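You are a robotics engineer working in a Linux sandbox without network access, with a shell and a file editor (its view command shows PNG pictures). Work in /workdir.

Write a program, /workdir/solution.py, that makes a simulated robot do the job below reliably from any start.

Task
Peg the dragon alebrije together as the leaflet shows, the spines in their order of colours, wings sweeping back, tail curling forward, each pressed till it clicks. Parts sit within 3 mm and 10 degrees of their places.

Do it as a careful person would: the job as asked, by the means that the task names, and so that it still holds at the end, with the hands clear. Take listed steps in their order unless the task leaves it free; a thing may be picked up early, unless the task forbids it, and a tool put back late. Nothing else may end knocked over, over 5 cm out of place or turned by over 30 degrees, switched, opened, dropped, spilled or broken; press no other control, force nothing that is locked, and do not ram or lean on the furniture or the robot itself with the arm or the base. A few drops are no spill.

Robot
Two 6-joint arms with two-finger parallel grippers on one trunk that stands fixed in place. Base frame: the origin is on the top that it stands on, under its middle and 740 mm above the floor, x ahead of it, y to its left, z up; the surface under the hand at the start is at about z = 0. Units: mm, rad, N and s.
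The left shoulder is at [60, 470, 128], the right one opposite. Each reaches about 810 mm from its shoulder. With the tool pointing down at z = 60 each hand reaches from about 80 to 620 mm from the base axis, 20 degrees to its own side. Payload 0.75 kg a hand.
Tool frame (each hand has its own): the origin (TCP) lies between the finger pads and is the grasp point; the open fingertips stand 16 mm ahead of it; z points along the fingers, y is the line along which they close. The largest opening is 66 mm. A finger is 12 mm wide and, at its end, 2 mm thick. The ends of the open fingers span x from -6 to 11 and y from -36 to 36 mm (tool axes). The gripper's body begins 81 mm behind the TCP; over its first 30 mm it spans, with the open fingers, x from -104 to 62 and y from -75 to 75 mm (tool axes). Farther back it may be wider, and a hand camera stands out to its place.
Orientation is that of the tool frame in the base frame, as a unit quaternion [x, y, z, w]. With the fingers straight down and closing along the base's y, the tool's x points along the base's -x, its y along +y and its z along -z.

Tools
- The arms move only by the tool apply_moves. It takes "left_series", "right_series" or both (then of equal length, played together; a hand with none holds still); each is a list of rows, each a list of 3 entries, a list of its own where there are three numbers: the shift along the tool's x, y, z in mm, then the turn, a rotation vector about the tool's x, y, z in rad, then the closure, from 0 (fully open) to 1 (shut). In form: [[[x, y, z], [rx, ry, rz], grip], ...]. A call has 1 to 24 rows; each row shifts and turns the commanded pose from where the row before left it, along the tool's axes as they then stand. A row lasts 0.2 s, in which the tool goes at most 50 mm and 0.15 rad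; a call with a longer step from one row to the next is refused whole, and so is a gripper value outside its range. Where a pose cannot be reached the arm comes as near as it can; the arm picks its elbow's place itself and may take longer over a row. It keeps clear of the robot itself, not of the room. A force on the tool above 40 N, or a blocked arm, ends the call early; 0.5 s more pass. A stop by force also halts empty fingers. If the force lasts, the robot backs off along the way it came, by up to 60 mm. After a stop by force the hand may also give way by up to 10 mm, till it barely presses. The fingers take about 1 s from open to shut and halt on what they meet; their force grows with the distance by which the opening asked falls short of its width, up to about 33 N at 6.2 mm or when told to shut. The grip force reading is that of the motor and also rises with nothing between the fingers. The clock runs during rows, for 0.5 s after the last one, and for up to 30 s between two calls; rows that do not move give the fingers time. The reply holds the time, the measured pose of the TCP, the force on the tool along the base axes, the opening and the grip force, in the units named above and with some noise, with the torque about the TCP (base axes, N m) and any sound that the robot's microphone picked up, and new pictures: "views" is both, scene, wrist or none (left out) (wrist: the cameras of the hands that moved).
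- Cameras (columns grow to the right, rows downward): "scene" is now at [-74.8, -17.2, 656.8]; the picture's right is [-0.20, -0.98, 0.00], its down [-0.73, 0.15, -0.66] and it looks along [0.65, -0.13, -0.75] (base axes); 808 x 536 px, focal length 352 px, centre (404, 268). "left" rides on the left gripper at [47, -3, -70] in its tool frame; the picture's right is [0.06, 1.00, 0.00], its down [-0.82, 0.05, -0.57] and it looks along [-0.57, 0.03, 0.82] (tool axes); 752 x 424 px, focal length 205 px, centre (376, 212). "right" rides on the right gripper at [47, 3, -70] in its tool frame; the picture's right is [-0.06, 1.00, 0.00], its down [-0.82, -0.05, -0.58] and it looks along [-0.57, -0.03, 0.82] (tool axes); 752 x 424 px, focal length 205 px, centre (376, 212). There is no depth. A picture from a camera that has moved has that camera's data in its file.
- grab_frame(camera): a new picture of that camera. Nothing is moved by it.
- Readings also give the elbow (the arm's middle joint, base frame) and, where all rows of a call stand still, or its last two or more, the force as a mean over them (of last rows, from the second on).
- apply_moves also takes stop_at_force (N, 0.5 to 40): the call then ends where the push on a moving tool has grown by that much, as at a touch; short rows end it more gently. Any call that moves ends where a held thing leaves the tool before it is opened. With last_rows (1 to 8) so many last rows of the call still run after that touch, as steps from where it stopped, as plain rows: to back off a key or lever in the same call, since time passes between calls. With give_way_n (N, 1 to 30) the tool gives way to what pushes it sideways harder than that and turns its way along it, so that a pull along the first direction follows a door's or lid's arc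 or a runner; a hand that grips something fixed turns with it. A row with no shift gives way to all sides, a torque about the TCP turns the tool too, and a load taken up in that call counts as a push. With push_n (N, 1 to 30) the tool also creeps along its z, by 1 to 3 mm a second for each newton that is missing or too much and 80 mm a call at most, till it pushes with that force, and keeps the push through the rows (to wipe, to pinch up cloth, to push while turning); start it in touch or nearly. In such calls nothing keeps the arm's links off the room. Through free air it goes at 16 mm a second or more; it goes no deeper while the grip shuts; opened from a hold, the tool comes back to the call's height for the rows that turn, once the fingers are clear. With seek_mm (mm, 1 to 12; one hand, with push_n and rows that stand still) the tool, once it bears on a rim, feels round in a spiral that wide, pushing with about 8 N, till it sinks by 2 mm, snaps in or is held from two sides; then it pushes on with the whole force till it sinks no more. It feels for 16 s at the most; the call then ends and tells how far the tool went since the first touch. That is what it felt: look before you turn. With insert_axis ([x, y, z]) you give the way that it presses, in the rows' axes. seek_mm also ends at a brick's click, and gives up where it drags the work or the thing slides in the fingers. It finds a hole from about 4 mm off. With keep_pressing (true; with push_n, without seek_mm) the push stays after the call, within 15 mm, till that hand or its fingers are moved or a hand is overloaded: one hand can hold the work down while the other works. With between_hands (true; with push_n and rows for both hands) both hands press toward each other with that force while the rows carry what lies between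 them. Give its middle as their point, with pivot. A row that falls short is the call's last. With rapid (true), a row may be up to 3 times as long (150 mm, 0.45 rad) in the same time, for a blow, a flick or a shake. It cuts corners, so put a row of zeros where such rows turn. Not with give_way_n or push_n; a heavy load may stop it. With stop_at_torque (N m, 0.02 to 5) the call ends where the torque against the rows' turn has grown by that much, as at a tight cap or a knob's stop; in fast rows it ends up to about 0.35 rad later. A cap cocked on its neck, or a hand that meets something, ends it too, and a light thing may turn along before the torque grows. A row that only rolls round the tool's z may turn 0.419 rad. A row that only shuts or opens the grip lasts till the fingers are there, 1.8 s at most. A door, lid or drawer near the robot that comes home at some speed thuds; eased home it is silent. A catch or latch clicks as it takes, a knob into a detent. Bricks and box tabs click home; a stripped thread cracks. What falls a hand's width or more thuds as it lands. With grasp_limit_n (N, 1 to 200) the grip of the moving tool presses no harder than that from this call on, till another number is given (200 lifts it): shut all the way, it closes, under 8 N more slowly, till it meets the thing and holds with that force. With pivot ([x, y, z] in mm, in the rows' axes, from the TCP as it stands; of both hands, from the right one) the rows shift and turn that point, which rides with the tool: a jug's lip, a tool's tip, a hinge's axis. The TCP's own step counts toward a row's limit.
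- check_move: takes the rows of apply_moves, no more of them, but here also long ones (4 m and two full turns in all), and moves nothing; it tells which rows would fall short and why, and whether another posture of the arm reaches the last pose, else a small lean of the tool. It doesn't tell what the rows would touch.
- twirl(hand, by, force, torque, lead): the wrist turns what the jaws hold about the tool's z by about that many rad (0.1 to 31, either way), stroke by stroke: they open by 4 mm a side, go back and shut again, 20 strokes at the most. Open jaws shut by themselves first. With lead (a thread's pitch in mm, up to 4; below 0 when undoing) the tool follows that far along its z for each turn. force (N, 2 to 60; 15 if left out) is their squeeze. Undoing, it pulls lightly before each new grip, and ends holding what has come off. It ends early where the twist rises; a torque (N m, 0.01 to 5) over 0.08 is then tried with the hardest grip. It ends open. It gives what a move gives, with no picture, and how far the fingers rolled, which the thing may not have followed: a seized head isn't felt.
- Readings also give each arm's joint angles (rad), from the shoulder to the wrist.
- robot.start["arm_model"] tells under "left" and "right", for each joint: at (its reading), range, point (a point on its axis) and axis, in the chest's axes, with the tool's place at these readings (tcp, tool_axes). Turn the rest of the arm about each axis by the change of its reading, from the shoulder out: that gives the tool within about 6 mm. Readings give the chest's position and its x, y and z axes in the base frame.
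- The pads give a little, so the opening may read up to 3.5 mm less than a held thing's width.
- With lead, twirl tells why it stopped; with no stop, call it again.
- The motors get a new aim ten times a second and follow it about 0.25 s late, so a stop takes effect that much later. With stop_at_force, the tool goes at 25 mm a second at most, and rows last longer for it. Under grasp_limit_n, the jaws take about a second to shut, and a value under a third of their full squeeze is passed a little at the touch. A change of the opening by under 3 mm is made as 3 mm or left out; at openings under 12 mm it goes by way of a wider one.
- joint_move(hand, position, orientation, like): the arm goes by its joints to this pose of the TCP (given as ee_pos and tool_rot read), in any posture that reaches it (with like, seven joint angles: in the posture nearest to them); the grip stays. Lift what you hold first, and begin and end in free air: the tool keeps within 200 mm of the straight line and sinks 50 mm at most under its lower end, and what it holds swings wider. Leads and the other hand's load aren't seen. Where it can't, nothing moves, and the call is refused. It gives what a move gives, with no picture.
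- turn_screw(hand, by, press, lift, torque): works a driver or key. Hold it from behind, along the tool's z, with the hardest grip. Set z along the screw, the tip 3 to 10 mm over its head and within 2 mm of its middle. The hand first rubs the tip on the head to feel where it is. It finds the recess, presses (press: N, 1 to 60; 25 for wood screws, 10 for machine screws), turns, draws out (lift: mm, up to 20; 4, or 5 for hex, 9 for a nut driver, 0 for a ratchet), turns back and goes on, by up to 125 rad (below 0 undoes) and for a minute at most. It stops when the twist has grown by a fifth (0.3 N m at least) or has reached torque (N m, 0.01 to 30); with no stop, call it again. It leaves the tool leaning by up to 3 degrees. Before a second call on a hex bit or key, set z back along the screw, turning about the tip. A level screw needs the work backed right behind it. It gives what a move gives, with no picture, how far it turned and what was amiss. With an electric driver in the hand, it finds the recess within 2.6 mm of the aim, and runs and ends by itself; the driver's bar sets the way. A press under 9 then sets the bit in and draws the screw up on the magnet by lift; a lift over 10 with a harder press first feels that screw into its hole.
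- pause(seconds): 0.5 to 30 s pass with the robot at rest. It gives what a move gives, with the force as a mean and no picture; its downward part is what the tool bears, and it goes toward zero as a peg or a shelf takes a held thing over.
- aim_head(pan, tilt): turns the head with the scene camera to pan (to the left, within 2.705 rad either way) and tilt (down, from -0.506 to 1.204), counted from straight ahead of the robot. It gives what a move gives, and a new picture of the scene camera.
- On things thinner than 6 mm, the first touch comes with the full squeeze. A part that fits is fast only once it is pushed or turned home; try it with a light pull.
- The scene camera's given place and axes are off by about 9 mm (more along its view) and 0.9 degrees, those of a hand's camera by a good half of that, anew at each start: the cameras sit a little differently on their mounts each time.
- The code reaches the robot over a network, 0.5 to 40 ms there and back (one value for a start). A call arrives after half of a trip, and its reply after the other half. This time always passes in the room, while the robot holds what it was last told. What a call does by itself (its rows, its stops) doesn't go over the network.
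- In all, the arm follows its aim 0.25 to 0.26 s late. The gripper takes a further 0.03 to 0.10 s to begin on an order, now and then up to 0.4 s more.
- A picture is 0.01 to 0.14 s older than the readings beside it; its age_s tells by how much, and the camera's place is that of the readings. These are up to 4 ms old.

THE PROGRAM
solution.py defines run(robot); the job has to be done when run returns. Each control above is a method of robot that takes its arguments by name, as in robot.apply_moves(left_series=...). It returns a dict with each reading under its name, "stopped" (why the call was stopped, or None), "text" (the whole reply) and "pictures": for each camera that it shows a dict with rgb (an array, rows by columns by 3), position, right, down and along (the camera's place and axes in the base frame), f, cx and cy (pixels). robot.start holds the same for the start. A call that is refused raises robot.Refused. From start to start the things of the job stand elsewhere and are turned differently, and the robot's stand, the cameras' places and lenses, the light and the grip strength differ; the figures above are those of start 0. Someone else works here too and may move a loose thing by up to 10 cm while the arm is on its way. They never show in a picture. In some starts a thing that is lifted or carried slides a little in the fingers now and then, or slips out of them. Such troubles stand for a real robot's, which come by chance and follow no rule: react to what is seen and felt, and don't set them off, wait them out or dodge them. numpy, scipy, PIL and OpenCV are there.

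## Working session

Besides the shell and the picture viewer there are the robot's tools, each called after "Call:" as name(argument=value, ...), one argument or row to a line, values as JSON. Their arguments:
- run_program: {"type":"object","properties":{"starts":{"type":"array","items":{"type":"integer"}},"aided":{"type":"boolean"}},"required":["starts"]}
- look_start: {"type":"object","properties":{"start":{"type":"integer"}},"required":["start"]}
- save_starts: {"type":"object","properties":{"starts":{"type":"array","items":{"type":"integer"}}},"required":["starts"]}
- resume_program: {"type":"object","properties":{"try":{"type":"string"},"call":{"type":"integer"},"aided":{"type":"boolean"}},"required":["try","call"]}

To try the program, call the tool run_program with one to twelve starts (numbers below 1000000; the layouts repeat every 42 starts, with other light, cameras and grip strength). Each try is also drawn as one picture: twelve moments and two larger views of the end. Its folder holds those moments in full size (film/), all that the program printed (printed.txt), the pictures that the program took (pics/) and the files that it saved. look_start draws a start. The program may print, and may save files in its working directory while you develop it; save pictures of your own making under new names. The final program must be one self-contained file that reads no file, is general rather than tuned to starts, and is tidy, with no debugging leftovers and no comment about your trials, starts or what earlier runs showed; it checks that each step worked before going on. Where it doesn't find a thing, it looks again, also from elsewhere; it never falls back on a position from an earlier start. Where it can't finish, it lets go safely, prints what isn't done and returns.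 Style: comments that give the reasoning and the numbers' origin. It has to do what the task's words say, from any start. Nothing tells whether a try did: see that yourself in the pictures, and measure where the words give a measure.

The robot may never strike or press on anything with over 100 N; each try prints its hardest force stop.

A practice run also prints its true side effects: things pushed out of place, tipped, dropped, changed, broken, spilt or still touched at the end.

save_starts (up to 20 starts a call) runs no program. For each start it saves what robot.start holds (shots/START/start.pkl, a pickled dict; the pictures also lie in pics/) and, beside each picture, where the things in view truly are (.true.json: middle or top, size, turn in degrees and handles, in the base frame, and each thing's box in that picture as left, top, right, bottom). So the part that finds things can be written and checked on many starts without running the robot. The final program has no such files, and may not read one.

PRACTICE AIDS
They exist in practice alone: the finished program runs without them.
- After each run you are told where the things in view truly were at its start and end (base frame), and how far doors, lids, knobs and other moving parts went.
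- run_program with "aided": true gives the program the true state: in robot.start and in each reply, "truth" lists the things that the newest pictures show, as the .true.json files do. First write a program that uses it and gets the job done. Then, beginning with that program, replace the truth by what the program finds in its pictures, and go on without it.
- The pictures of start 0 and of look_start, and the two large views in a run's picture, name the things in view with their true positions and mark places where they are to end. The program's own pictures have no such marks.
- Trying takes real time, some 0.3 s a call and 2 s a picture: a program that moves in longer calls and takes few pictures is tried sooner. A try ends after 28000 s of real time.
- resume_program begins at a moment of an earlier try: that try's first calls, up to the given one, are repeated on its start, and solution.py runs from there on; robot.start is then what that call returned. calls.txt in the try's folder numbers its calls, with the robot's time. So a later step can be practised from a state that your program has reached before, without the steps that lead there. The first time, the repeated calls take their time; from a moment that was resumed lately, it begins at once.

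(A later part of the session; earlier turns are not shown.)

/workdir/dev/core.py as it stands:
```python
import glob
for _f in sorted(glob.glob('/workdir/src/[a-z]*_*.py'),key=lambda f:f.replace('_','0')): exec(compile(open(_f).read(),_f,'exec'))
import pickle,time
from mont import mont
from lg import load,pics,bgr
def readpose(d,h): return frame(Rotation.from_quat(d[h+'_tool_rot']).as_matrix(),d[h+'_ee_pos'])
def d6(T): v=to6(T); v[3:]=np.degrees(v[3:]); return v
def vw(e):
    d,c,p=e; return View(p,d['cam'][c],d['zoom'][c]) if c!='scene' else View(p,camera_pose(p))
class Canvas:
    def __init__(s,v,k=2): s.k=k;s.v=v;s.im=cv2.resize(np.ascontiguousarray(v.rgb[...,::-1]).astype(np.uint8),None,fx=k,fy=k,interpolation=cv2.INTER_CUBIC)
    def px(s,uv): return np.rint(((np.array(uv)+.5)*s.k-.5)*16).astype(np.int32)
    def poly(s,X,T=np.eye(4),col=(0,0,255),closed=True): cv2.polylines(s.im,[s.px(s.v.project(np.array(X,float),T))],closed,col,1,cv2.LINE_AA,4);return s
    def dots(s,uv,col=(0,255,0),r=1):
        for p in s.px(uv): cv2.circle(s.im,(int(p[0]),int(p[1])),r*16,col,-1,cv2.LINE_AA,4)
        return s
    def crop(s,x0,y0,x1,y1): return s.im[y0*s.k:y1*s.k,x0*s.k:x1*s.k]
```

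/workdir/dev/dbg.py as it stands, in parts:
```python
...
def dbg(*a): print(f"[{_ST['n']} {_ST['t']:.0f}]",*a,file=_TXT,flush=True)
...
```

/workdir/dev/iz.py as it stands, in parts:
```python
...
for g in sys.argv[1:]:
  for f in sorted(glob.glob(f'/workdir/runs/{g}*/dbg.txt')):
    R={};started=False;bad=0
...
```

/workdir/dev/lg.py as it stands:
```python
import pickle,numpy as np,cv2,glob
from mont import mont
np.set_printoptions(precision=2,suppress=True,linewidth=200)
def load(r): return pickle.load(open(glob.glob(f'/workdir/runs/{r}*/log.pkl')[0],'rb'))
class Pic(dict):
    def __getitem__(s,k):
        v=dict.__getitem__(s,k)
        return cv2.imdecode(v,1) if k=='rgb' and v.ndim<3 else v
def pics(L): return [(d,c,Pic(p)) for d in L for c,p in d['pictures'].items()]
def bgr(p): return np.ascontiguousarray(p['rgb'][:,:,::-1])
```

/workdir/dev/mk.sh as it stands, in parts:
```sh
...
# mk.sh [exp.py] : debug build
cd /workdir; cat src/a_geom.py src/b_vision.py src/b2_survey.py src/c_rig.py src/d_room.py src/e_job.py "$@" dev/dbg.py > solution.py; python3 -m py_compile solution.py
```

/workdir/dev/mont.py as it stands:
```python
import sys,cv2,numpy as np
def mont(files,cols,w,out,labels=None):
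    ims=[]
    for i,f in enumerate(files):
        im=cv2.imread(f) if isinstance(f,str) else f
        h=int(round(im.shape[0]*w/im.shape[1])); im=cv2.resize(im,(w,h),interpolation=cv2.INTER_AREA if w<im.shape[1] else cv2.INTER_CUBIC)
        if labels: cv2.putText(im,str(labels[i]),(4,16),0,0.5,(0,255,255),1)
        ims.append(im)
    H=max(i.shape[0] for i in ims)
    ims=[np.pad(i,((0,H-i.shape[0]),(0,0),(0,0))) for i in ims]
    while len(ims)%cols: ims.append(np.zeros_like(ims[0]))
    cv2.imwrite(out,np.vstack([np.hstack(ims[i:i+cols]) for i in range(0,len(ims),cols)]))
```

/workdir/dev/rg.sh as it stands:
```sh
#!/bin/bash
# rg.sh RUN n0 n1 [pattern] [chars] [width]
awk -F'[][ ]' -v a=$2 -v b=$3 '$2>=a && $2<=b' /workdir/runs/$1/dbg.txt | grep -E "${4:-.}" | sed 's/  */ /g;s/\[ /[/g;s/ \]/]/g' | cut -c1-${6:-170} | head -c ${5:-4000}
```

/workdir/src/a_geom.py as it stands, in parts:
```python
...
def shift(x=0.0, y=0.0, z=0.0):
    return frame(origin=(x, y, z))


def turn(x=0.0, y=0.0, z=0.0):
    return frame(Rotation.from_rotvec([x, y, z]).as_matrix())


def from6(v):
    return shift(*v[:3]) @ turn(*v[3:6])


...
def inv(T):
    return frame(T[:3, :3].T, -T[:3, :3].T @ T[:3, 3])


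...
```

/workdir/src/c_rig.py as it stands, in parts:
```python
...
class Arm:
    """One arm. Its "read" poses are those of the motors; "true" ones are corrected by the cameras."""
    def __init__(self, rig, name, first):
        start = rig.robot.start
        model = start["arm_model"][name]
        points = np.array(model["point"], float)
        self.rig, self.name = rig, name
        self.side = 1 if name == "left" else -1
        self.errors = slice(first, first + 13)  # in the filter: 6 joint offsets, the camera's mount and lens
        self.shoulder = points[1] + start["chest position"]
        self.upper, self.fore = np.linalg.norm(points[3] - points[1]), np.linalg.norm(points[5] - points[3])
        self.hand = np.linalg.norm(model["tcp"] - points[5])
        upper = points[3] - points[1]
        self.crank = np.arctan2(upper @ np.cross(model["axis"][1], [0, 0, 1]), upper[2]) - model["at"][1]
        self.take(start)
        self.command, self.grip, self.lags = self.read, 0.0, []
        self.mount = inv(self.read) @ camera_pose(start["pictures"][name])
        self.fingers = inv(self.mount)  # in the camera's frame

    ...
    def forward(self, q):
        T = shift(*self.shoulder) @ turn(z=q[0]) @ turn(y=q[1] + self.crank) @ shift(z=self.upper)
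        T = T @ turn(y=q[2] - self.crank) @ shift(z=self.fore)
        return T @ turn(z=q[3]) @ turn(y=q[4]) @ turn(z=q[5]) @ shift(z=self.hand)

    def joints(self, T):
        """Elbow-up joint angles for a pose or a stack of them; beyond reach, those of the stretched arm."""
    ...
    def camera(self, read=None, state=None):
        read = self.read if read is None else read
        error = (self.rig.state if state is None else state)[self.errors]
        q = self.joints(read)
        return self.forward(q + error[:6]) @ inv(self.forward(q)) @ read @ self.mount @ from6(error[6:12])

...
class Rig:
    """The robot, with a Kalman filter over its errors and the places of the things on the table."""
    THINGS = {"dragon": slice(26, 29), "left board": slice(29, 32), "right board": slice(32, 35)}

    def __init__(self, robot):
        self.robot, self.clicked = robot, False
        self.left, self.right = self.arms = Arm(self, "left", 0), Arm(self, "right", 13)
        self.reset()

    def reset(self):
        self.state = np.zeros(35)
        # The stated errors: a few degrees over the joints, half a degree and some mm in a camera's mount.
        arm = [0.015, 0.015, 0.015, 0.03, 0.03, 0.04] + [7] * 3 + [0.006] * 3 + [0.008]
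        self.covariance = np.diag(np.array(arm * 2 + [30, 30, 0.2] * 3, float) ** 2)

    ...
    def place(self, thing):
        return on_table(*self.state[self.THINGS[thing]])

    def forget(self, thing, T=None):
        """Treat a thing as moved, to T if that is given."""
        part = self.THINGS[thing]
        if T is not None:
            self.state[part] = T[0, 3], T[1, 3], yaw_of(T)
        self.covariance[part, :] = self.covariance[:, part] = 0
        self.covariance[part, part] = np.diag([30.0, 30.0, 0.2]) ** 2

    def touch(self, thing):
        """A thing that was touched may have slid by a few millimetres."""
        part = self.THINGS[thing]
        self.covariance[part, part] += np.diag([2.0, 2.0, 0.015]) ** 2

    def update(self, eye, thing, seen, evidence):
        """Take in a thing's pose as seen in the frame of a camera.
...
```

```bash
cd /workdir/runs; for r in 038_* 041_*; do awk -v r=$r '/===== tail board/{f=1} f&&/hover/{h=$0} f&&/ closed /{print r, substr(h,length(h)-45), substr($0,index($0,"closed")); f=0}' $r/dbg.txt | cut -c1-170; done; cd ../dev; cat > hf.py <<'E'
from core import *
L=load('041_start24')
for d in L:
    if 556<=d['n']<=573: print(d['n'],d['call'],np.array(d['right_force']),np.array(d['right_ft_torque']),d['tool']['right'][:3,3],d['kw'].get('position'))
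E
python hf.py
```

```text
038_start10  -0.4], [-0.6, 0.3, -0.4]] [ 0.23  0.22 -0.03] closed 11.2 [ 0.58 -0.77  8.11] [ 1.03  1.07  0.2  -0.39  0.04  0.45]
038_start11 -1.4], [-0.0, -0.3, -1.0]] [-0.07  0.31 -0.26] closed 11.0 [-1.29 -1.03  5.97] [ 1.05 -0.12 -0.2  -0.29  0.29 -0.18]
038_start12 , -2.2], [0.1, 0.0, -0.8]] [-0.29  0.37 -0.01] closed 11.0 [ 2.08 -0.15  6.17] [ 1.08 -0.3   0.42 -0.57  0.23  0.1 ]
038_start14 1.0, 0.4], [-0.0, -0.5, 0.7]] [0.22 0.07 0.35] closed 11.2 [ 1.5  -0.79  3.51] [ 0.09 -1.03  1.71 -0.2  -0.15  0.37]
038_start16  -0.8], [0.3, -0.2, -0.1]] [-0.05 -0.01  0.05] closed 11.0 [ 1.68 -0.69  6.36] [ 0.17 -0.26  0.71  0.23 -0.01  0.03]
038_start27 0, 0.0], [-0.2, 0.2, 0.2]] [ 0.02 -0.01  0.  ] closed 10.8 [ 1.29 -0.41  4.87] [-0.32 -0.75  0.65  0.14 -0.21  0.14]
038_start7  hover [[-0.0, 0.3, -0.2]] [ 0.26  0.32 -0.01] closed 11.2 [ 0.46 -0.34  4.45] [ 0.59 -0.7   1.59  0.06  0.    0.05]
038_start9 , -1.2], [0.4, 0.1, -0.5]] [-0.15  0.16  0.1 ] closed 11.2 [ 1.16 -1.03  5.43] [-0.02 -0.74  0.62 -0.01  0.16  0.26]
041_start15 0, 0.8], [0.2, 0.0, -0.6]] [-0.    0.36 -0.53] closed 11.2 [-0.6  -0.15  3.58] [ 0.67 -0.59  0.77 -0.16  0.35 -0.15]
041_start17 , 0.6, 1.2], [0.7, 0.0, 0.1]] [0.05 0.42 0.17] closed 11.2 [-1.06 -0.85  3.08] [-0.53  1.51  1.92  0.05  0.12  0.12]
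041_start18   hover [[0.0, 0.9, -0.3]] [-0.04 -0.14 -0.09] closed 11.0 [ 0.98 -0.05  6.49] [-0.42  0.11  0.15  0.14 -0.04 -0.08]
041_start19  -0.7], [-0.3, -0.2, 0.1]] [ 0.23  0.15 -0.23] closed 11.1 [ 0.91 -0.97  6.21] [ 0.71  0.76  0.36 -0.33 -0.18 -0.1 ]
041_start20 , -0.8], [0.2, -0.3, 0.2]] [-0.19  0.13  0.01] closed 11.3 [ 3.78 -1.05  6.84] [ 1.07  0.57  0.43 -0.32  0.14 -0.18]
041_start21  0.3], [-0.3, -0.1, -0.4]] [-0.07  0.34 -0.22] closed 11.2 [2.96 0.92 7.12] [ 0.15  0.89  0.33 -0.51  0.06 -0.24]
041_start22  1.2], [-0.8, -0.0, -0.2]] [ 0.05 -0.07 -0.1 ] closed 11.1 [ 1.88 -0.09  4.6 ] [ 0.18 -0.09  1.36 -0.1   0.05 -0.08]
041_start23 , -0.5], [0.3, 0.7, -0.8]] [-0.27 -0.42  0.07] closed 11.2 [ 2.11 -0.4   5.41] [-0.27 -0.01 -0.41  0.16  0.22  0.19]
041_start25  -1.4], [0.0, -0.1, -0.3]] [ 0.17  0.37 -0.29] closed 11.2 [0.76 0.26 5.88] [ 0.3  -0.81  0.42  0.05  0.24 -0.32]
041_start26  0.3, 0.5], [0.2, 0.5, -0.2]] [0.07 0.06 0.18] closed 11.1 [0.59 0.23 5.42] [-0.23  0.23  0.12  0.11 -0.22  0.09]
041_start9 0.3, -1.4], [0.2, 0.4, -0.5]] [0.56 0.2  0.3 ] closed 11.2 [0.52 0.18 4.66] [ 0.32 -0.61  0.07 -0.08 -0.07  0.12]
556 apply_moves [0.6 1.3 2.9] [-0.02  0.25 -0.01] [ 378.69 -492.08  167.37] None
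557 apply_moves [ 1.8 -0.3  4.2] [-0.05  0.23  0.03] [ 381.8  -491.44   90.  ] None
558 apply_moves [-0.2  0.4  4.1] [-0.03  0.25  0.06] [ 381.71 -491.45   89.69] None
559 joint_move [ 0.5 -0.1  3.3] [-0.04  0.22  0.04] [ 382.6  -494.41   67.39] [375.0, -503.0, 62.0]
560 joint_move [-1.8  0.8 10.7] [0.02 0.18 0.05] [ 384.1  -492.22   53.1 ] [375.0, -500.0, 46.0]
561 joint_move [ 0.5  1.  -6.6] [ 0.01 -0.27 -0.07] [ 377.26 -492.94   53.5 ] [374.0, -503.0, 59.0]
562 joint_move [ 0.2 -0.3 16.6] [ 0.07  0.24 -0.01] [ 385.56 -492.57   52.64] [374.0, -500.0, 43.0]
563 joint_move [ 2.1  1.1 -4.6] [ 0.03 -0.28 -0.09] [ 376.23 -491.89   53.45] [371.0, -503.0, 57.0]
564 joint_move [ 2.7 -0.1 17.8] [0.12 0.19 0.  ] [ 384.91 -492.11   52.67] [371.0, -500.0, 41.0]
565 joint_move [ 6.6 -0.2 -1.6] [ 0.06 -0.28 -0.1 ] [ 377.22 -493.24   53.57] [369.0, -503.0, 55.0]
566 joint_move [ 5.7 -0.5 21.7] [0.14 0.23 0.01] [ 384.81 -492.98   52.68] [369.0, -500.0, 39.0]
567 joint_move [ 7.2 -0.5  2.1] [ 0.04 -0.27 -0.1 ] [ 377.37 -493.48   53.15] [367.0, -503.0, 52.0]
568 joint_move [ 6.  -0.9 27.5] [0.18 0.24 0.01] [ 384.76 -493.31   52.66] [367.0, -500.0, 36.0]
569 joint_move [ 6.1 -0.5  4.6] [ 0.07 -0.32 -0.07] [ 376.05 -492.07   53.23] [365.0, -502.0, 50.0]
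570 joint_move [ 4.2 -0.4 30.5] [ 0.15  0.31 -0.03] [ 384.44 -491.64   52.69] [365.0, -499.0, 34.0]
571 joint_move [ 6.7 -0.5  6.8] [ 0.08 -0.29 -0.1 ] [ 375.43 -493.9    52.97] [363.0, -503.0, 48.0]
572 joint_move [ 0.5  0.1 31.2] [0.17 0.26 0.01] [ 383.98 -493.55   52.81] [364.0, -500.0, 32.0]
573 apply_moves [ 1.4 -1.4  3.9] [-0.01  0.16  0.01] [ 381.41 -492.99   52.81] None
```

```bash
cd /workdir; python - <<'E'
import re
p='src/c_rig.py';s=open(p).read()
s=s.replace("""slice(first, first + 13)  # in the filter: 6 joint offsets, the camera's mount and lens""","""slice(first, first + 15)  # in the filter: 6 joint offsets, the foot's tilt, the camera's mount and lens""")
s=s.replace("""        q = self.joints(read)
        return self.forward(q + error[:6]) @ inv(self.forward(q)) @ read @ self.mount @ from6(error[6:12])""","""        q, foot = self.joints(read), shift(*self.shoulder) @ turn(*error[6:8]) @ shift(*-self.shoulder)
        return foot @ self.forward(q + error[:6]) @ inv(self.forward(q)) @ read @ self.mount @ from6(error[8:14])""")
s=s.replace("""slice(26, 29), "left board": slice(29, 32), "right board": slice(32, 35)""","""slice(30, 33), "left board": slice(33, 36), "right board": slice(36, 39)""")
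s=s.replace('Arm(self, "right", 13)','Arm(self, "right", 15)').replace("np.zeros(35)","np.zeros(39)")
s=s.replace("arm = [0.015, 0.015, 0.015, 0.03, 0.03, 0.04] + [7] * 3","arm = [0.015, 0.015, 0.015, 0.03, 0.03, 0.04] + [0.007] * 2 + [7] * 3")
open(p,'w').write(s)
E
cd dev; cat > ob5.py <<'E'
from core import *
import sys,glob
# sequential replay of the filter
for f in sorted(glob.glob('/workdir/tmp/obs_*.pkl')):
    o=pickle.load(open(f,'rb'))
    class R0: start=pickle.load(open('/workdir/shots/0/start.pkl','rb'))
    rig=Rig(R0)
    for a,x in zip(rig.arms,o['arms']): a.__dict__.update({k:v for k,v in x.items() if k!='errors'})
    ep={};Z=[];bad=[];mv=[];XY=[]
    for b in o['obs']:
        a=rig.left if b['arm']=='left' else rig.right;a.read=b['read'];t=b['thing']
        if t not in ep or np.linalg.norm((b['T']-rig.place(t))[:2,3])>20: rig.forget(t,b['T'])
        elif ep[t]!=b['epoch']: rig.touch(t)
        same=ep.get(t)==b['epoch'];ep[t]=b['epoch']
        E=b['E'].copy();E[:,7]+=E[:,6]*(a.zoom/b['zoom']-1)
        inn=d6(inv(rig.place(t))@a.camera()@b['seen']);c0=rig.covariance[rig.THINGS[t],rig.THINGS[t]].copy()
        n=[0];fo=rig.forget
        def F(*k): n[0]+=1;fo(*k)
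        rig.forget=F;ok=rig.update(a,t,b['seen'],E);rig.forget=fo
        if not ok: bad.append(b['pic'])
        elif n[0]: mv.append(b['pic'])
        elif b['n']>30:
            Z.append(inn[2])
            if same: XY.append(np.hypot(*inn[:2]))
    print(f[17:-4],'z sd %.2f max %.1f xy rms %.2f'%(np.std(Z),np.abs(Z).max(),np.sqrt(np.mean(np.square(XY)))),'bad',bad,'moved',mv,np.degrees(rig.state[[6,7,21,22]]),flush=True)
E
python ob5.py
cat > hf.py <<'E'
from core import *
import re,glob
R=[]
for f in sorted(glob.glob('/workdir/runs/0[34][81]_*')):
    L={d['n']:d for d in pickle.load(open(f+'/log.pkl','rb'))}
    for l in open(f+'/dbg.txt'):
        if '=====' in l: name=l.split('=====')[1].strip()
        if ' hover ' in l:
            n=int(l[1:].split()[0]);k=l.count('], [')+1
            h=L[n]['kw']['hand'];F=[L[n-2*i][h+'_force'][2] for i in range(k)][::-1]
            R.append((max(F)-F[0],max(F),f[-11:],name,n,F))
print(len(R),np.percentile([r[1] for r in R],[50,90,99]))
for r in sorted(R)[::-1][:8]: print(r[2:])
print()
for r in sorted(R,key=lambda r:-r[1])[:10]: print(r[2:])
E
python hf.py
```

```text
038_start10 z sd 0.24 max 0.6 xy rms 0.46 bad [93] moved [] [ 0.16 -0.02  0.29 -0.03]
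038_start11 z sd 0.29 max 0.8 xy rms 0.61 bad [] moved [] [0.36 0.26 0.22 0.85]
038_start12 z sd 0.26 max 0.8 xy rms 0.56 bad [] moved [] [ 0.27 -0.33  0.23 -0.28]
038_start14 z sd 0.27 max 0.8 xy rms 0.49 bad [] moved [] [ 0.    0.37 -0.32  0.13]
038_start16 z sd 0.29 max 0.9 xy rms 0.75 bad [98] moved [97] [0.37 0.67 0.03 0.38]
038_start27 z sd 0.22 max 0.6 xy rms 0.66 bad [] moved [63] [ 0.21  0.37 -0.16 -0.08]
038_start7 z sd 0.21 max 0.6 xy rms 0.45 bad [] moved [] [0.07 0.02 0.03 0.3 ]
038_start9 z sd 0.29 max 0.9 xy rms 1.59 bad [] moved [] [ 0.25 -0.26  0.07 -0.02]
041_start15 z sd 0.30 max 0.8 xy rms 0.87 bad [] moved [] [-0.12  0.17 -0.02 -0.58]
041_start17 z sd 0.39 max 1.3 xy rms 0.66 bad [] moved [] [0.17 0.12 0.03 0.61]
041_start18 z sd 0.29 max 0.9 xy rms 0.71 bad [83] moved [] [0.35 0.53 0.22 0.37]
041_start19 z sd 0.34 max 1.5 xy rms 0.67 bad [68, 69, 70, 71, 100] moved [] [-0.17  0.18  0.09 -0.28]
041_start20 z sd 0.23 max 0.6 xy rms 0.59 bad [] moved [59] [ 0.42 -0.16  0.12 -0.11]
041_start21 z sd 0.23 max 1.0 xy rms 0.54 bad [] moved [] [ 0.15  0.46  0.36 -0.31]
041_start22 z sd 0.27 max 0.6 xy rms 0.77 bad [] moved [] [-0.08 -0.18  0.01  0.15]
041_start23 z sd 0.20 max 0.6 xy rms 0.47 bad [] moved [] [ 0.08  0.31  0.08 -0.05]
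041_start24 z sd 0.31 max 0.9 xy rms 0.72 bad [] moved [124] [-0.03  0.11  0.29  0.75]
041_start25 z sd 0.34 max 1.0 xy rms 0.76 bad [] moved [70] [ 0.01  0.13 -0.33  0.01]
041_start26 z sd 0.23 max 0.7 xy rms 0.51 bad [] moved [29] [-0.02  0.6   0.03 -0.02]
041_start9 z sd 0.28 max 0.8 xy rms 0.71 bad [] moved [] [ 0.12 -0.37  0.14 -0.06]
744 [ 3.9   4.8  15.18]
('041_start24', 'tail board', 572, [10.7, 16.6, 17.8, 21.7, 27.5, 30.5, 31.2])
('041_start21', 'tail board', 465, [3.8, 7.6, 3.8])
('041_start25', 'tail board', 456, [1.1, 4.2, 4.8])
('038_start27', 'ear board', 448, [3.0, 4.5, 5.5])
('041_start15', 'tail board', 468, [0.6, 2.2, 3.1])
('041_start26', 'blue spine board', 272, [1.6, 4.1, 2.5])
('038_start11', 'wing board', 617, [0.8, 1.9, 2.1, 1.8, 1.7, 0.5, 3.2])
('041_start20', 'pink spine board', 291, [0.7, 2.9, 3.1, 2.9, 1.8])

('041_start24', 'tail board', 572, [10.7, 16.6, 17.8, 21.7, 27.5, 30.5, 31.2])
('041_start19', 'ear board', 386, [27.3, 5.4, 3.5])
('038_start10', 'ear board', 349, [26.4, 4.6, 4.1])
('041_start24', 'ear board', 406, [21.8, 3.9, 4.1])
('041_start25', 'ear board', 384, [21.0, 2.9, 4.4])
('/041_start9', 'ear board', 403, [20.3, 4.7, 19.1, 4.3, 4.8])
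('041_start18', 'ear board', 390, [19.8, 4.5, 4.9])
('/038_start9', 'ear board', 409, [18.4, 5.1, 4.9])
('/031_start4', 'red spine board', 45, [10.9, 2.6, 2.5])
('041_start15', 'ear board', 387, [8.7, 3.4, 2.8, 2.9, 4.2, 4.0, 4.6])
```

```bash
cd /workdir/dev; bash rg.sh 041_start19 368 396 2>/dev/null | cut -c1-220 | head -30; cat > hf2.py <<'E'
from core import *
import sys
L=load(sys.argv[1]);h=sys.argv[4]
for d in L:
    if int(sys.argv[2])<=d['n']<=int(sys.argv[3]): print(d['n'],d['call'],np.array(d[h+'_force']),np.array(d[h+'_ft_torque']),d['tool'][h][:3,3],d['kw'].get('position'),d['kw'].get('hand'))
E
python hf2.py 041_start19 376 388 right
```

```text
[368 552] cone 8.1 [2.91 11.1 1.52]
[369 553] press 8 0.3 [2.82 9.09 8.17] 8.1
[370 555] press 13 0.4 [2. 5.76 14.09] 8.1
[371 557] REPLY None ['heard: snap']
[371 557] press 18 1.6 [1.04 0.72 19.22] 8.1
[376 561] ===== ear board
[376 561] room ear 27
[377 562] travel right [231.84 -322.5 164.54] room 73 0
[378 566] PIC 79 right
[378 566] right right board innov [-0.98 -0.71 0.27 0.04 -0.07 -0.04] True -> [268.07 -358.66 -96.07]
[380 569] PIC 80 right
[380 569] right right board innov [-0.49 -0.41 -0.16 0.03 0. 0.06] True -> [267.79 -358.45 -96.05]
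[386 574] hover [[-6.2, -2.0, -6.9], [5.2, 2.0, 7.0], [0.1, -0.2, -0.4]] [-0.14 -0.11 0.13]
[387 575] PIC 81 right
[387 575] closed 5.7 [0.44 -0.96 5.09] [-0.86 1.04 0.15 -0.18 -0.05 0.12]
[390 578] PIC 82 right
[390 578] held 0.82 [0. 0.] [0. 0. 0.] 5.7
[390 578] board 47 5
[390 578] right right board innov [-0.48 -0.05 0.03 0.06 -0.02 -0.2] True -> [267.71 -357.97 -96.25]
[390 578] travel right [196.61 -15.65 231.37] room 72 0
[391 583] PIC 83 right
[391 583] held 0.76 [0.5 0.] [0. -0.5 0.] 5.7
[391 583] right dragon innov [-0.15 -1.17 0.3 0.15 -0.13 0.67] True -> [270.99 40.69 26.01]
[393 586] PIC 84 right
[393 586] held 0.74 [0.5 0.] [0. -0.5 0.] 5.7
[393 586] right dragon innov [-0.22 0.67 0.51 0.32 -0.11 0.04] True -> [270.72 40.3 26.05]
376 apply_moves [-2.4 -9.7 -6.3] [ 0.22 -0.1   0.01] [164.59 -19.33 231.98] None None
377 apply_moves [ -3.6 -11.8  -5.6] [ 0.21 -0.18  0.01] [164.28 -19.03 233.45] None None
378 apply_moves [-0.6  0.3  4.7] [-0.22  0.12  0.06] [ 236.2  -329.55  166.59] None None
379 apply_moves [-0.8  0.1  3.9] [-0.13  0.2  -0.02] [ 235.13 -328.7    88.82] None None
380 apply_moves [0.5 0.2 4.3] [-0.11  0.22 -0.02] [ 235.32 -328.59   88.42] None None
381 joint_move [0.2 0.1 3.9] [-0.07  0.19 -0.02] [ 237.09 -327.24   65.3 ] [235.0, -324.0, 63.0] right
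382 joint_move [-3.6 -5.7 27.3] [ 0.23 -0.62 -0.16] [ 242.12 -325.41   55.9 ] [233.0, -322.0, 47.0] right
383 joint_move [ 0.5  1.4 -6.9] [ 0.1  -0.19  0.04] [ 228.58 -333.56   51.42] [229.0, -326.0, 56.0] right
384 joint_move [1.5 0.1 5.4] [-0.19  0.14  0.06] [ 230.68 -329.41   41.97] [227.0, -324.0, 40.0] right
385 joint_move [ 0.9  1.  -5.9] [ 0.16 -0.15 -0.02] [ 233.18 -330.96   57.94] [234.0, -324.0, 63.0] right
386 joint_move [ 0.5 -0.6  3.5] [-0.14  0.16  0.04] [ 235.82 -327.17   49.45] [232.0, -322.0, 47.0] right
387 apply_moves [-0.5 -1.7  6.4] [-0.07  0.09  0.03] [ 234.94 -326.45   48.85] None None
388 joint_move [ 3.4 -0.4 -7. ] [ 0.17 -0.11 -0.07] [ 235.52 -326.02   53.8 ] [237.0, -318.0, 59.0] right
```

```bash
cd /workdir/dev; cat > hf3.py <<'E'
from core import *
import re,glob,sys
# unexplained forces at the ends of calls
for g in sys.argv[1:]:
  for f in sorted(glob.glob(f'/workdir/runs/{g}')):
    L=pickle.load(open(f+'/log.pkl','rb'));ev={}
    for l in open(f+'/dbg.txt'):
        if not l.startswith('['): continue
        n=int(l[1:].split()[0]);w=l.split(']')[1].split()
        if '=====' in l: name=w[1]
        if w and w[0] not in('PIC','REPLY','====='): ev.setdefault(n,(name if 'name' in dir() else '')+':'+w[0])
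    out=[];holding=False
    for i,d in enumerate(L):
        h=d['kw'].get('hand') or next((k.split('_')[0] for k in d['rows']),None)
        if h is None or 'push_n' in d['kw'] or 'push_n' in L[i-1]['kw']: continue
        F=np.array(d[h+'_force']);nxt=ev.get(min([k for k in ev if k>=d['n']],default=0),'')
        if (F[2]>12 or F[2]<-14 or np.hypot(*F[:2])>15) and 'slid' not in nxt: out.append(f"{d['n']}{h[0]} {nxt} {F.round().astype(int).tolist()}".replace(', ',','))
    print(f.split('/')[-1],'; '.join(out)[:600])
E
python hf3.py '038_*' '041_*'
```

```text
038_start10 16l :left [4,-17,6]; 17l :left [6,-24,6]; 18l :travel [8,-23,6]; 57l red:held [11,-20,5]; 58l red:held [11,-17,2]; 59l red:held [10,-18,2]; 60l red:hover [10,-17,3]; 61l red:hover [8,-15,3]; 63l red:hover [9,-16,2]; 64l red:PECK [8,-16,2]; 65l red:PECK [8,-15,1]; 66l red:PECK [8,-13,2]; 88l orange:held [11,-18,4]; 89l orange:held [8,-13,2]; 91l orange:hover [9,-15,2]; 116l yellow:held [9,-15,3]; 119l yellow:hover [8,-13,2]; 287r horn:PECK [8,13,3]; 301r horn:hover [7,15,4]; 304r horn:hover [8,14,4]; 323r horn:held [7,13,5]; 324r horn:held [8,16,3]; 325r horn:held [9,14,3]; 326r horn:hover [8,1
038_start11 4l wing:left [7,-18,4]; 5l wing:left [5,-15,4]; 6l wing:left [10,-12,3]; 14r wing:right [9,18,5]; 15r wing:right [6,22,5]; 16r wing:right [7,15,1]; 38l red:held [7,-14,3]; 362r horn:held [11,15,5]; 365r horn:hover [10,12,3]; 366r horn:hover [10,12,2]; 382r horn:hover [10,14,4]; 383r horn:hover [11,14,3]; 401r ear:held [-9,-13,-7]; 402r ear:held [9,12,6]; 403r ear:held [12,16,4]; 404r ear:held [11,16,4]; 405r ear:hover [8,13,1]; 406r ear:hover [11,16,3]; 408r ear:hover [12,16,3]; 409r ear:PECK [12,14,4]; 410r ear:PECK [10,13,3]; 411r ear:PECK [9,13,2]; 420r ear:room [-10,-12,-8]; 421r ear:trave
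038_start12 4l wing:left [13,-21,7]; 5l wing:left [10,-16,4]; 14r wing:right [11,22,7]; 15r wing:right [6,23,5]; 16r wing:right [5,15,2]; 17r wing:travel [5,15,3]; 39l red:held [11,-21,5]; 40l red:held [10,-19,3]; 41l red:held [9,-19,2]; 42l red:hover [9,-18,3]; 43l red:hover [9,-18,2]; 45l red:hover [8,-15,3]; 47l red:hover [7,-16,1]; 48l red:PECK [8,-15,2]; 49l red:PECK [7,-14,2]; 50l red:PECK [7,-16,2]; 59l orange:room [-8,15,-6]; 74l orange:held [10,-19,4]; 75l orange:held [8,-16,2]; 76l orange:held [8,-16,2]; 77l orange:hover [8,-15,1]; 78l orange:hover [7,-15,2]; 84l orange:hover [7,-14,1]; 115l yel
038_start14 4r wing:right [10,16,5]; 5r wing:right [8,15,4]; 15l wing:left [16,-22,4]; 16l wing:left [11,-21,5]; 17l wing:left [10,-16,6]; 18l wing:travel [9,-16,5]; 27r red:right [13,12,2]; 28r red:right [13,10,3]; 58l red:held [-5,17,-8]; 59l red:held [8,-25,6]; 60l red:held [6,-23,2]; 61l red:held [7,-22,3]; 63l red:hover [7,-21,2]; 65l red:hover [6,-21,2]; 66l red:PECK [7,-21,2]; 67l red:PECK [6,-21,2]; 68l red:PECK [6,-21,2]; 76l orange:room [-6,19,-7]; 90l orange:held [-5,17,-8]; 91l orange:held [7,-21,4]; 92l orange:held [5,-19,3]; 93l orange:held [5,-17,2]; 94l orange:hover [5,-17,2]; 95l orange:h
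038_start16 4l wing:left [7,-22,6]; 5l wing:left [8,-17,6]; 14r wing:right [11,21,6]; 15r wing:right [6,24,6]; 16r wing:right [10,14,3]; 17r wing:travel [9,13,3]; 40l red:held [9,-17,4]; 41l red:held [8,-14,2]; 42l red:held [8,-14,2]; 75l orange:held [8,-16,4]; 76l orange:held [6,-14,2]; 77l orange:held [6,-14,2]; 78l orange:hover [7,-13,1]; 104l yellow:held [7,-17,3]; 107l yellow:hover [6,-16,2]; 140l green:held [6,-17,4]; 141l green:held [4,-15,2]; 173l blue:held [4,-17,2]; 174l blue:held [4,-15,2]; 175l blue:held [4,-15,2]; 176l blue:hover [5,-15,2]; 206l purple:held [4,-18,3]; 209l purple:hover [5,-15
038_start27 14l wing:left [8,-18,5]; 15l wing:left [6,-22,6]; 144l green:held [8,-16,2]; 147l green:hover [7,-14,2]; 178l blue:held [8,-16,3]; 210l purple:held [6,-19,5]; 211l purple:held [7,-17,2]; 212l purple:held [6,-14,0]; 213l purple:hover [6,-16,2]; 214l purple:hover [5,-14,2]; 239l pink:held [8,-21,5]; 240l pink:held [7,-18,2]; 241l pink:held [7,-18,1]; 243l pink:hover [6,-17,2]; 245l pink:hover [6,-15,1]; 247l pink:hover [5,-17,3]; 249l pink:PECK [6,-14,1]; 271l horn:left [-9,16,-3]; 272l horn:left [-10,17,-4]; 273l horn:left [-10,17,-4]; 326r horn:held [-10,-11,-7]; 327r horn:held [14,16,7]; 328r
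038_start7 4r wing:right [9,16,3]; 5r wing:right [12,21,6]; 6r wing:right [4,16,3]; 14l wing:left [8,-24,7]; 15l wing:left [13,-20,8]; 55l red:held [10,-21,5]; 56l red:held [8,-19,1]; 57l red:held [9,-20,2]; 58l red:hover [9,-18,3]; 59l red:hover [7,-18,2]; 61l red:hover [7,-17,2]; 63l red:hover [6,-15,2]; 75l orange:travel [-7,15,-6]; 89l orange:held [10,-19,5]; 90l orange:held [8,-17,3]; 91l orange:held [8,-17,1]; 93l orange:hover [7,-16,2]; 95l orange:hover [8,-16,1]; 97l orange:hover [6,-14,2]; 126l yellow:held [9,-17,4]; 127l yellow:held [8,-14,2]; 128l yellow:held [7,-14,3]; 129l yellow:hover [8,-1
038_start9 5r wing:right [6,20,6]; 6r wing:right [11,15,4]; 7r wing:travel [9,14,3]; 15l wing:NOT [4,-23,6]; 16l wing:NOT [8,-22,6]; 26l wing:left [7,-21,6]; 27l wing:left [8,-18,5]; 38r wing:right [7,26,7]; 39r wing:right [12,22,6]; 40r wing:travel [12,22,5]; 61l red:held [-4,16,-7]; 62l red:held [4,-19,4]; 63l red:held [4,-15,2]; 64l red:held [3,-15,3]; 66l red:hover [4,-15,1]; 99l orange:held [5,-18,3]; 100l orange:held [4,-15,2]; 146l yellow:held [6,-16,4]; 177l green:held [6,-14,2]; 318l horn:left [5,-15,1]; 405r ear:hover [0,-3,18]; 484r tail:held [7,25,5]; 485r tail:held [5,18,2]; 486r tail:held [
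041_start15 17l tail:left [4,-21,5]; 18l tail:left [7,-14,4]; 55l red:held [-3,15,-8]; 56l red:held [5,-21,5]; 57l red:held [5,-19,2]; 58l red:held [4,-20,2]; 60l red:hover [3,-18,2]; 62l red:hover [3,-17,1]; 63l red:PECK [2,-15,1]; 64l red:PECK [3,-15,1]; 65l red:PECK [4,-16,2]; 89l orange:held [-3,16,-8]; 90l orange:held [4,-18,4]; 91l orange:held [4,-16,2]; 93l orange:hover [4,-16,2]; 122l yellow:held [4,-15,2]; 460r tail:held [2,23,5]; 461r tail:held [2,21,2]; 462r tail:held [2,20,2]; 463r tail:hover [1,19,2]; 464r tail:hover [1,20,1]; 466r tail:hover [2,17,2]; 468r tail:hover [2,18,3]; 469r tail:PECK
041_start17 4l wing:left [14,-20,5]; 5l wing:left [8,-19,5]; 14r wing:right [9,15,4]; 15r wing:right [6,19,6]; 16r wing:right [9,14,5]; 17r wing:travel [10,13,4]; 38l red:held [10,-14,3]; 41l red:hover [9,-13,1]; 73l orange:held [9,-16,3]; 77l orange:hover [8,-13,2]; 116l yellow:held [8,-18,3]; 119l yellow:hover [8,-14,2]; 120l yellow:hover [7,-13,2]; 158l green:held [8,-18,4]; 159l green:held [8,-16,2]; 160l green:held [8,-16,1]; 161l green:hover [8,-16,3]; 162l green:hover [6,-14,2]; 164l green:hover [7,-14,1]; 191l blue:held [7,-19,3]; 192l blue:held [7,-19,4]; 193l blue:held [8,-17,1]; 194l blue:held 
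041_start18 4l wing:left [9,-19,6]; 5l wing:left [5,-14,3]; 7l wing:travel [11,-11,3]; 14r wing:right [9,20,5]; 15r wing:right [6,19,5]; 38l red:held [9,-15,2]; 277r horn:right [20,14,6]; 278r horn:right [18,14,5]; 279r horn:hover [14,10,1]; 280r horn:hover [14,12,2]; 290r horn:right [-10,-13,-6]; 309r horn:held [13,16,5]; 310r horn:held [11,15,3]; 311r horn:held [11,14,3]; 312r horn:hover [10,12,2]; 313r horn:hover [10,13,3]; 315r horn:hover [10,14,3]; 316r horn:PECK [11,13,3]; 317r horn:PECK [11,12,3]; 318r horn:PECK [10,12,4]; 319r horn:PECK [10,12,2]; 320r horn:PECK [10,12,2]; 327r horn:right [-10,-12
041_start19 4l wing:left [9,-20,4]; 5l wing:left [10,-18,5]; 14r wing:right [7,22,5]; 15r wing:right [13,19,5]; 16r wing:right [14,19,4]; 17r wing:travel [13,19,4]; 39l red:held [6,-14,2]; 42l red:hover [5,-14,0]; 69l orange:held [7,-16,3]; 101l yellow:held [8,-15,4]; 102l yellow:held [8,-14,3]; 134l green:held [8,-15,4]; 135l green:held [9,-13,2]; 171l blue:held [9,-14,2]; 174l blue:hover [9,-13,1]; 198l purple:held [12,-15,3]; 199l purple:held [11,-14,3]; 228l pink:held [10,-14,2]; 251l horn:left [12,-13,1]; 268r horn:held [3,19,5]; 269r horn:held [4,20,6]; 270r horn:held [3,16,3]; 272r horn:hover [4,16
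041_start20 15l wing:NOT [6,-19,5]; 16l wing:NOT [8,-19,4]; 17l wing:left [8,-24,4]; 18l wing:travel [9,-23,4]; 69l red:held [7,-22,4]; 70l red:held [5,-21,2]; 71l red:held [5,-19,3]; 73l red:hover [5,-19,2]; 75l red:hover [5,-18,2]; 77l red:hover [6,-19,2]; 78l red:PECK [5,-20,2]; 79l red:PECK [5,-18,2]; 80l red:PECK [5,-20,2]; 81l red:PECK [4,-19,1]; 89l orange:room [-5,18,-6]; 90l orange:travel [-5,17,-7]; 102l orange:held [7,-23,4]; 103l orange:held [7,-22,5]; 104l orange:held [7,-20,2]; 106l orange:hover [6,-15,0]; 107l orange:hover [4,-18,2]; 108l orange:PECK [5,-18,3]; 109l orange:PECK [6,-18,2]; 1
041_start21 5l wing:left [6,-15,4]; 14r wing:NOT [11,18,6]; 16r wing:right [10,22,5]; 17r wing:travel [10,20,4]; 235l pink:held [3,-15,2]; 266l horn:left [-2,17,-9]; 267l horn:left [3,-15,1]; 283l horn:left [11,-12,3]; 324l horn:left [6,-15,1]; 471r tail:held [-5,-16,-9]; 473r tail:held [6,23,4]; 474r tail:held [4,18,1]; 476r tail:hover [7,21,3]; 478r tail:hover [4,18,3]; 480r tail:hover [7,20,2]; 482r tail:hover [5,19,3]; 483r tail:PECK [4,19,2]; 484r tail:PECK [5,19,2]; 485r tail:PECK [5,17,3]; 492r wing:room [-6,-18,-7]
041_start22 4l wing:left [6,-21,6]; 5l wing:left [-6,18,-7]; 15r wing:right [5,22,5]; 16r wing:right [4,15,4]; 17r wing:right [13,18,5]; 18r wing:travel [12,19,5]; 86l orange:held [4,-15,3]; 117l yellow:held [7,-15,2]; 157l green:held [4,-17,4]; 160l green:hover [5,-15,2]; 189l blue:held [5,-19,3]; 190l blue:held [4,-19,3]; 191l blue:held [4,-16,2]; 193l blue:hover [3,-15,2]; 226l purple:held [4,-21,4]; 227l purple:held [3,-20,4]; 230l purple:hover [3,-18,2]; 231l purple:hover [3,-16,2]; 235l purple:hover [3,-15,1]; 267l pink:held [4,-22,4]; 268l pink:held [2,-20,2]; 269l pink:held [3,-19,2]; 270l pink:ho
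041_start23 5r wing:right [8,22,6]; 6r wing:right [10,14,3]; 15l wing:left [6,-21,5]; 16l wing:left [9,-19,5]; 54l red:held [9,-23,6]; 55l red:held [9,-22,2]; 56l red:held [8,-21,2]; 57l red:hover [6,-15,1]; 58l red:hover [8,-20,2]; 60l red:hover [8,-20,2]; 62l red:hover [7,-16,2]; 64l red:hover [7,-18,2]; 66l red:hover [7,-18,3]; 68l red:hover [6,-16,2]; 70l red:hover [6,-17,2]; 71l red:PECK [6,-17,2]; 72l red:PECK [6,-18,3]; 73l red:PECK [7,-17,2]; 81l orange:room [-7,18,-7]; 82l orange:travel [-6,18,-6]; 95l orange:held [-6,14,-8]; 96l orange:held [10,-23,5]; 97l orange:held [8,-20,2]; 98l orange:held 
041_start24 16l wing:left [3,-18,4]; 17l wing:NOT [9,-21,5]; 18l wing:left [7,-18,5]; 19l wing:travel [8,-17,4]; 58l red:held [4,-21,5]; 59l red:held [4,-21,2]; 60l red:held [4,-20,2]; 62l red:hover [4,-20,2]; 64l red:hover [4,-20,2]; 66l red:hover [3,-17,1]; 69l red:PECK [4,-17,1]; 70l red:PECK [4,-15,2]; 80l orange:room [-4,16,-4]; 93l orange:held [4,-19,3]; 94l orange:held [3,-18,3]; 95l orange:held [4,-16,1]; 96l orange:hover [3,-17,2]; 97l orange:hover [4,-16,1]; 133l yellow:held [3,-17,3]; 136l yellow:hover [3,-15,1]; 402r ear:hover [0,-3,22]; 417r ear:PECK [1,4,14]; 462r ear:PECK [0,3,14]; 562r tai
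041_start25 4l tail:left [10,-18,5]; 14r tail:right [12,21,6]; 15r tail:right [9,22,6]; 40l red:held [12,-20,3]; 41l red:held [11,-21,2]; 43l red:hover [11,-20,2]; 45l red:hover [9,-18,3]; 46l red:PECK [10,-18,3]; 47l red:PECK [10,-18,3]; 48l red:PECK [8,-16,3]; 57l orange:room [-10,17,-8]; 72l orange:held [11,-21,5]; 73l orange:held [9,-19,2]; 74l orange:held [9,-17,2]; 75l orange:hover [9,-17,3]; 76l orange:hover [8,-14,2]; 78l orange:hover [8,-16,3]; 79l orange:PECK [8,-16,2]; 81l orange:PECK [6,-14,2]; 105l yellow:held [9,-20,6]; 106l yellow:held [8,-17,4]; 107l yellow:held [6,-14,2]; 109l yellow:hove
041_start26 6r wing:right [9,15,3]; 7r wing:right [4,15,2]; 8r wing:travel [4,15,2]; 15l wing:left [12,-21,6]; 16l wing:left [7,-22,6]; 121l orange:held [9,-14,2]; 155l yellow:held [8,-14,3]; 175l yellow:left [7,-14,3]; 176l yellow:hover [7,-14,2]; 177l yellow:hover [8,-13,3]; 203l green:held [7,-16,3]; 238l blue:held [8,-16,3]; 241l blue:hover [6,-15,1]; 267l blue:hover [7,-15,3]; 268l blue:hover [6,-16,2]; 291l purple:held [7,-19,4]; 292l purple:held [6,-18,1]; 293l purple:held [6,-17,2]; 294l purple:hover [6,-14,0]; 295l purple:hover [5,-14,0]; 297l purple:hover [5,-15,0]; 321l pink:held [6,-20,4]; 322
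041_start9 5r wing:right [6,20,6]; 6r wing:right [11,14,4]; 7r wing:travel [10,14,4]; 15l wing:left [4,-24,6]; 16l wing:left [7,-21,6]; 53l red:held [-4,16,-8]; 54l red:held [6,-21,5]; 55l red:held [6,-18,2]; 56l red:held [5,-16,3]; 58l red:hover [6,-18,1]; 60l red:hover [5,-18,2]; 62l red:hover [6,-18,2]; 63l red:PECK [5,-17,1]; 64l red:PECK [6,-19,2]; 65l red:PECK [5,-15,2]; 66l red:PECK [6,-17,2]; 74l orange:room [-7,17,-6]; 75l orange:travel [-4,16,-6]; 86l orange:held [-5,14,-7]; 87l orange:held [7,-20,5]; 88l orange:held [7,-18,2]; 89l orange:held [6,-17,2]; 91l orange:hover [5,-16,2]; 92l orange:P
```

```bash
cd /workdir/dev; sed -i "s/if (F\[2\]>12 or F\[2\]<-14 or np.hypot(\*F\[:2\])>15) and 'slid' not in nxt/if (F[2]>11 or F[2]<-13) and 'slid' not in nxt and 'PECK' not in nxt/; s/\[:600\]/[:260]/" hf3.py; python hf3.py '038_*' '041_*'
```

```text
038_start10 345r ear:hover [-3,-3,26]
038_start11 
038_start12 
038_start14 
038_start16 
038_start27 
038_start7 
038_start9 405r ear:hover [0,-3,18]
041_start15 
041_start17 
041_start18 386r ear:hover [-2,-2,20]
041_start19 382r ear:hover [-4,-6,27]
041_start20 
041_start21 
041_start22 
041_start23 
041_start24 402r ear:hover [0,-3,22]; 562r tail:hover [0,0,17]; 564r tail:hover [3,0,18]; 566r tail:hover [6,0,22]; 568r tail:hover [6,-1,28]; 570r tail:hover [4,0,30]; 572r tail:hover [0,0,31]
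041_start25 380r ear:hover [-1,-2,21]
041_start26 
041_start9 395r ear:hover [0,-4,20]; 399r ear:hover [-1,-3,19]
```

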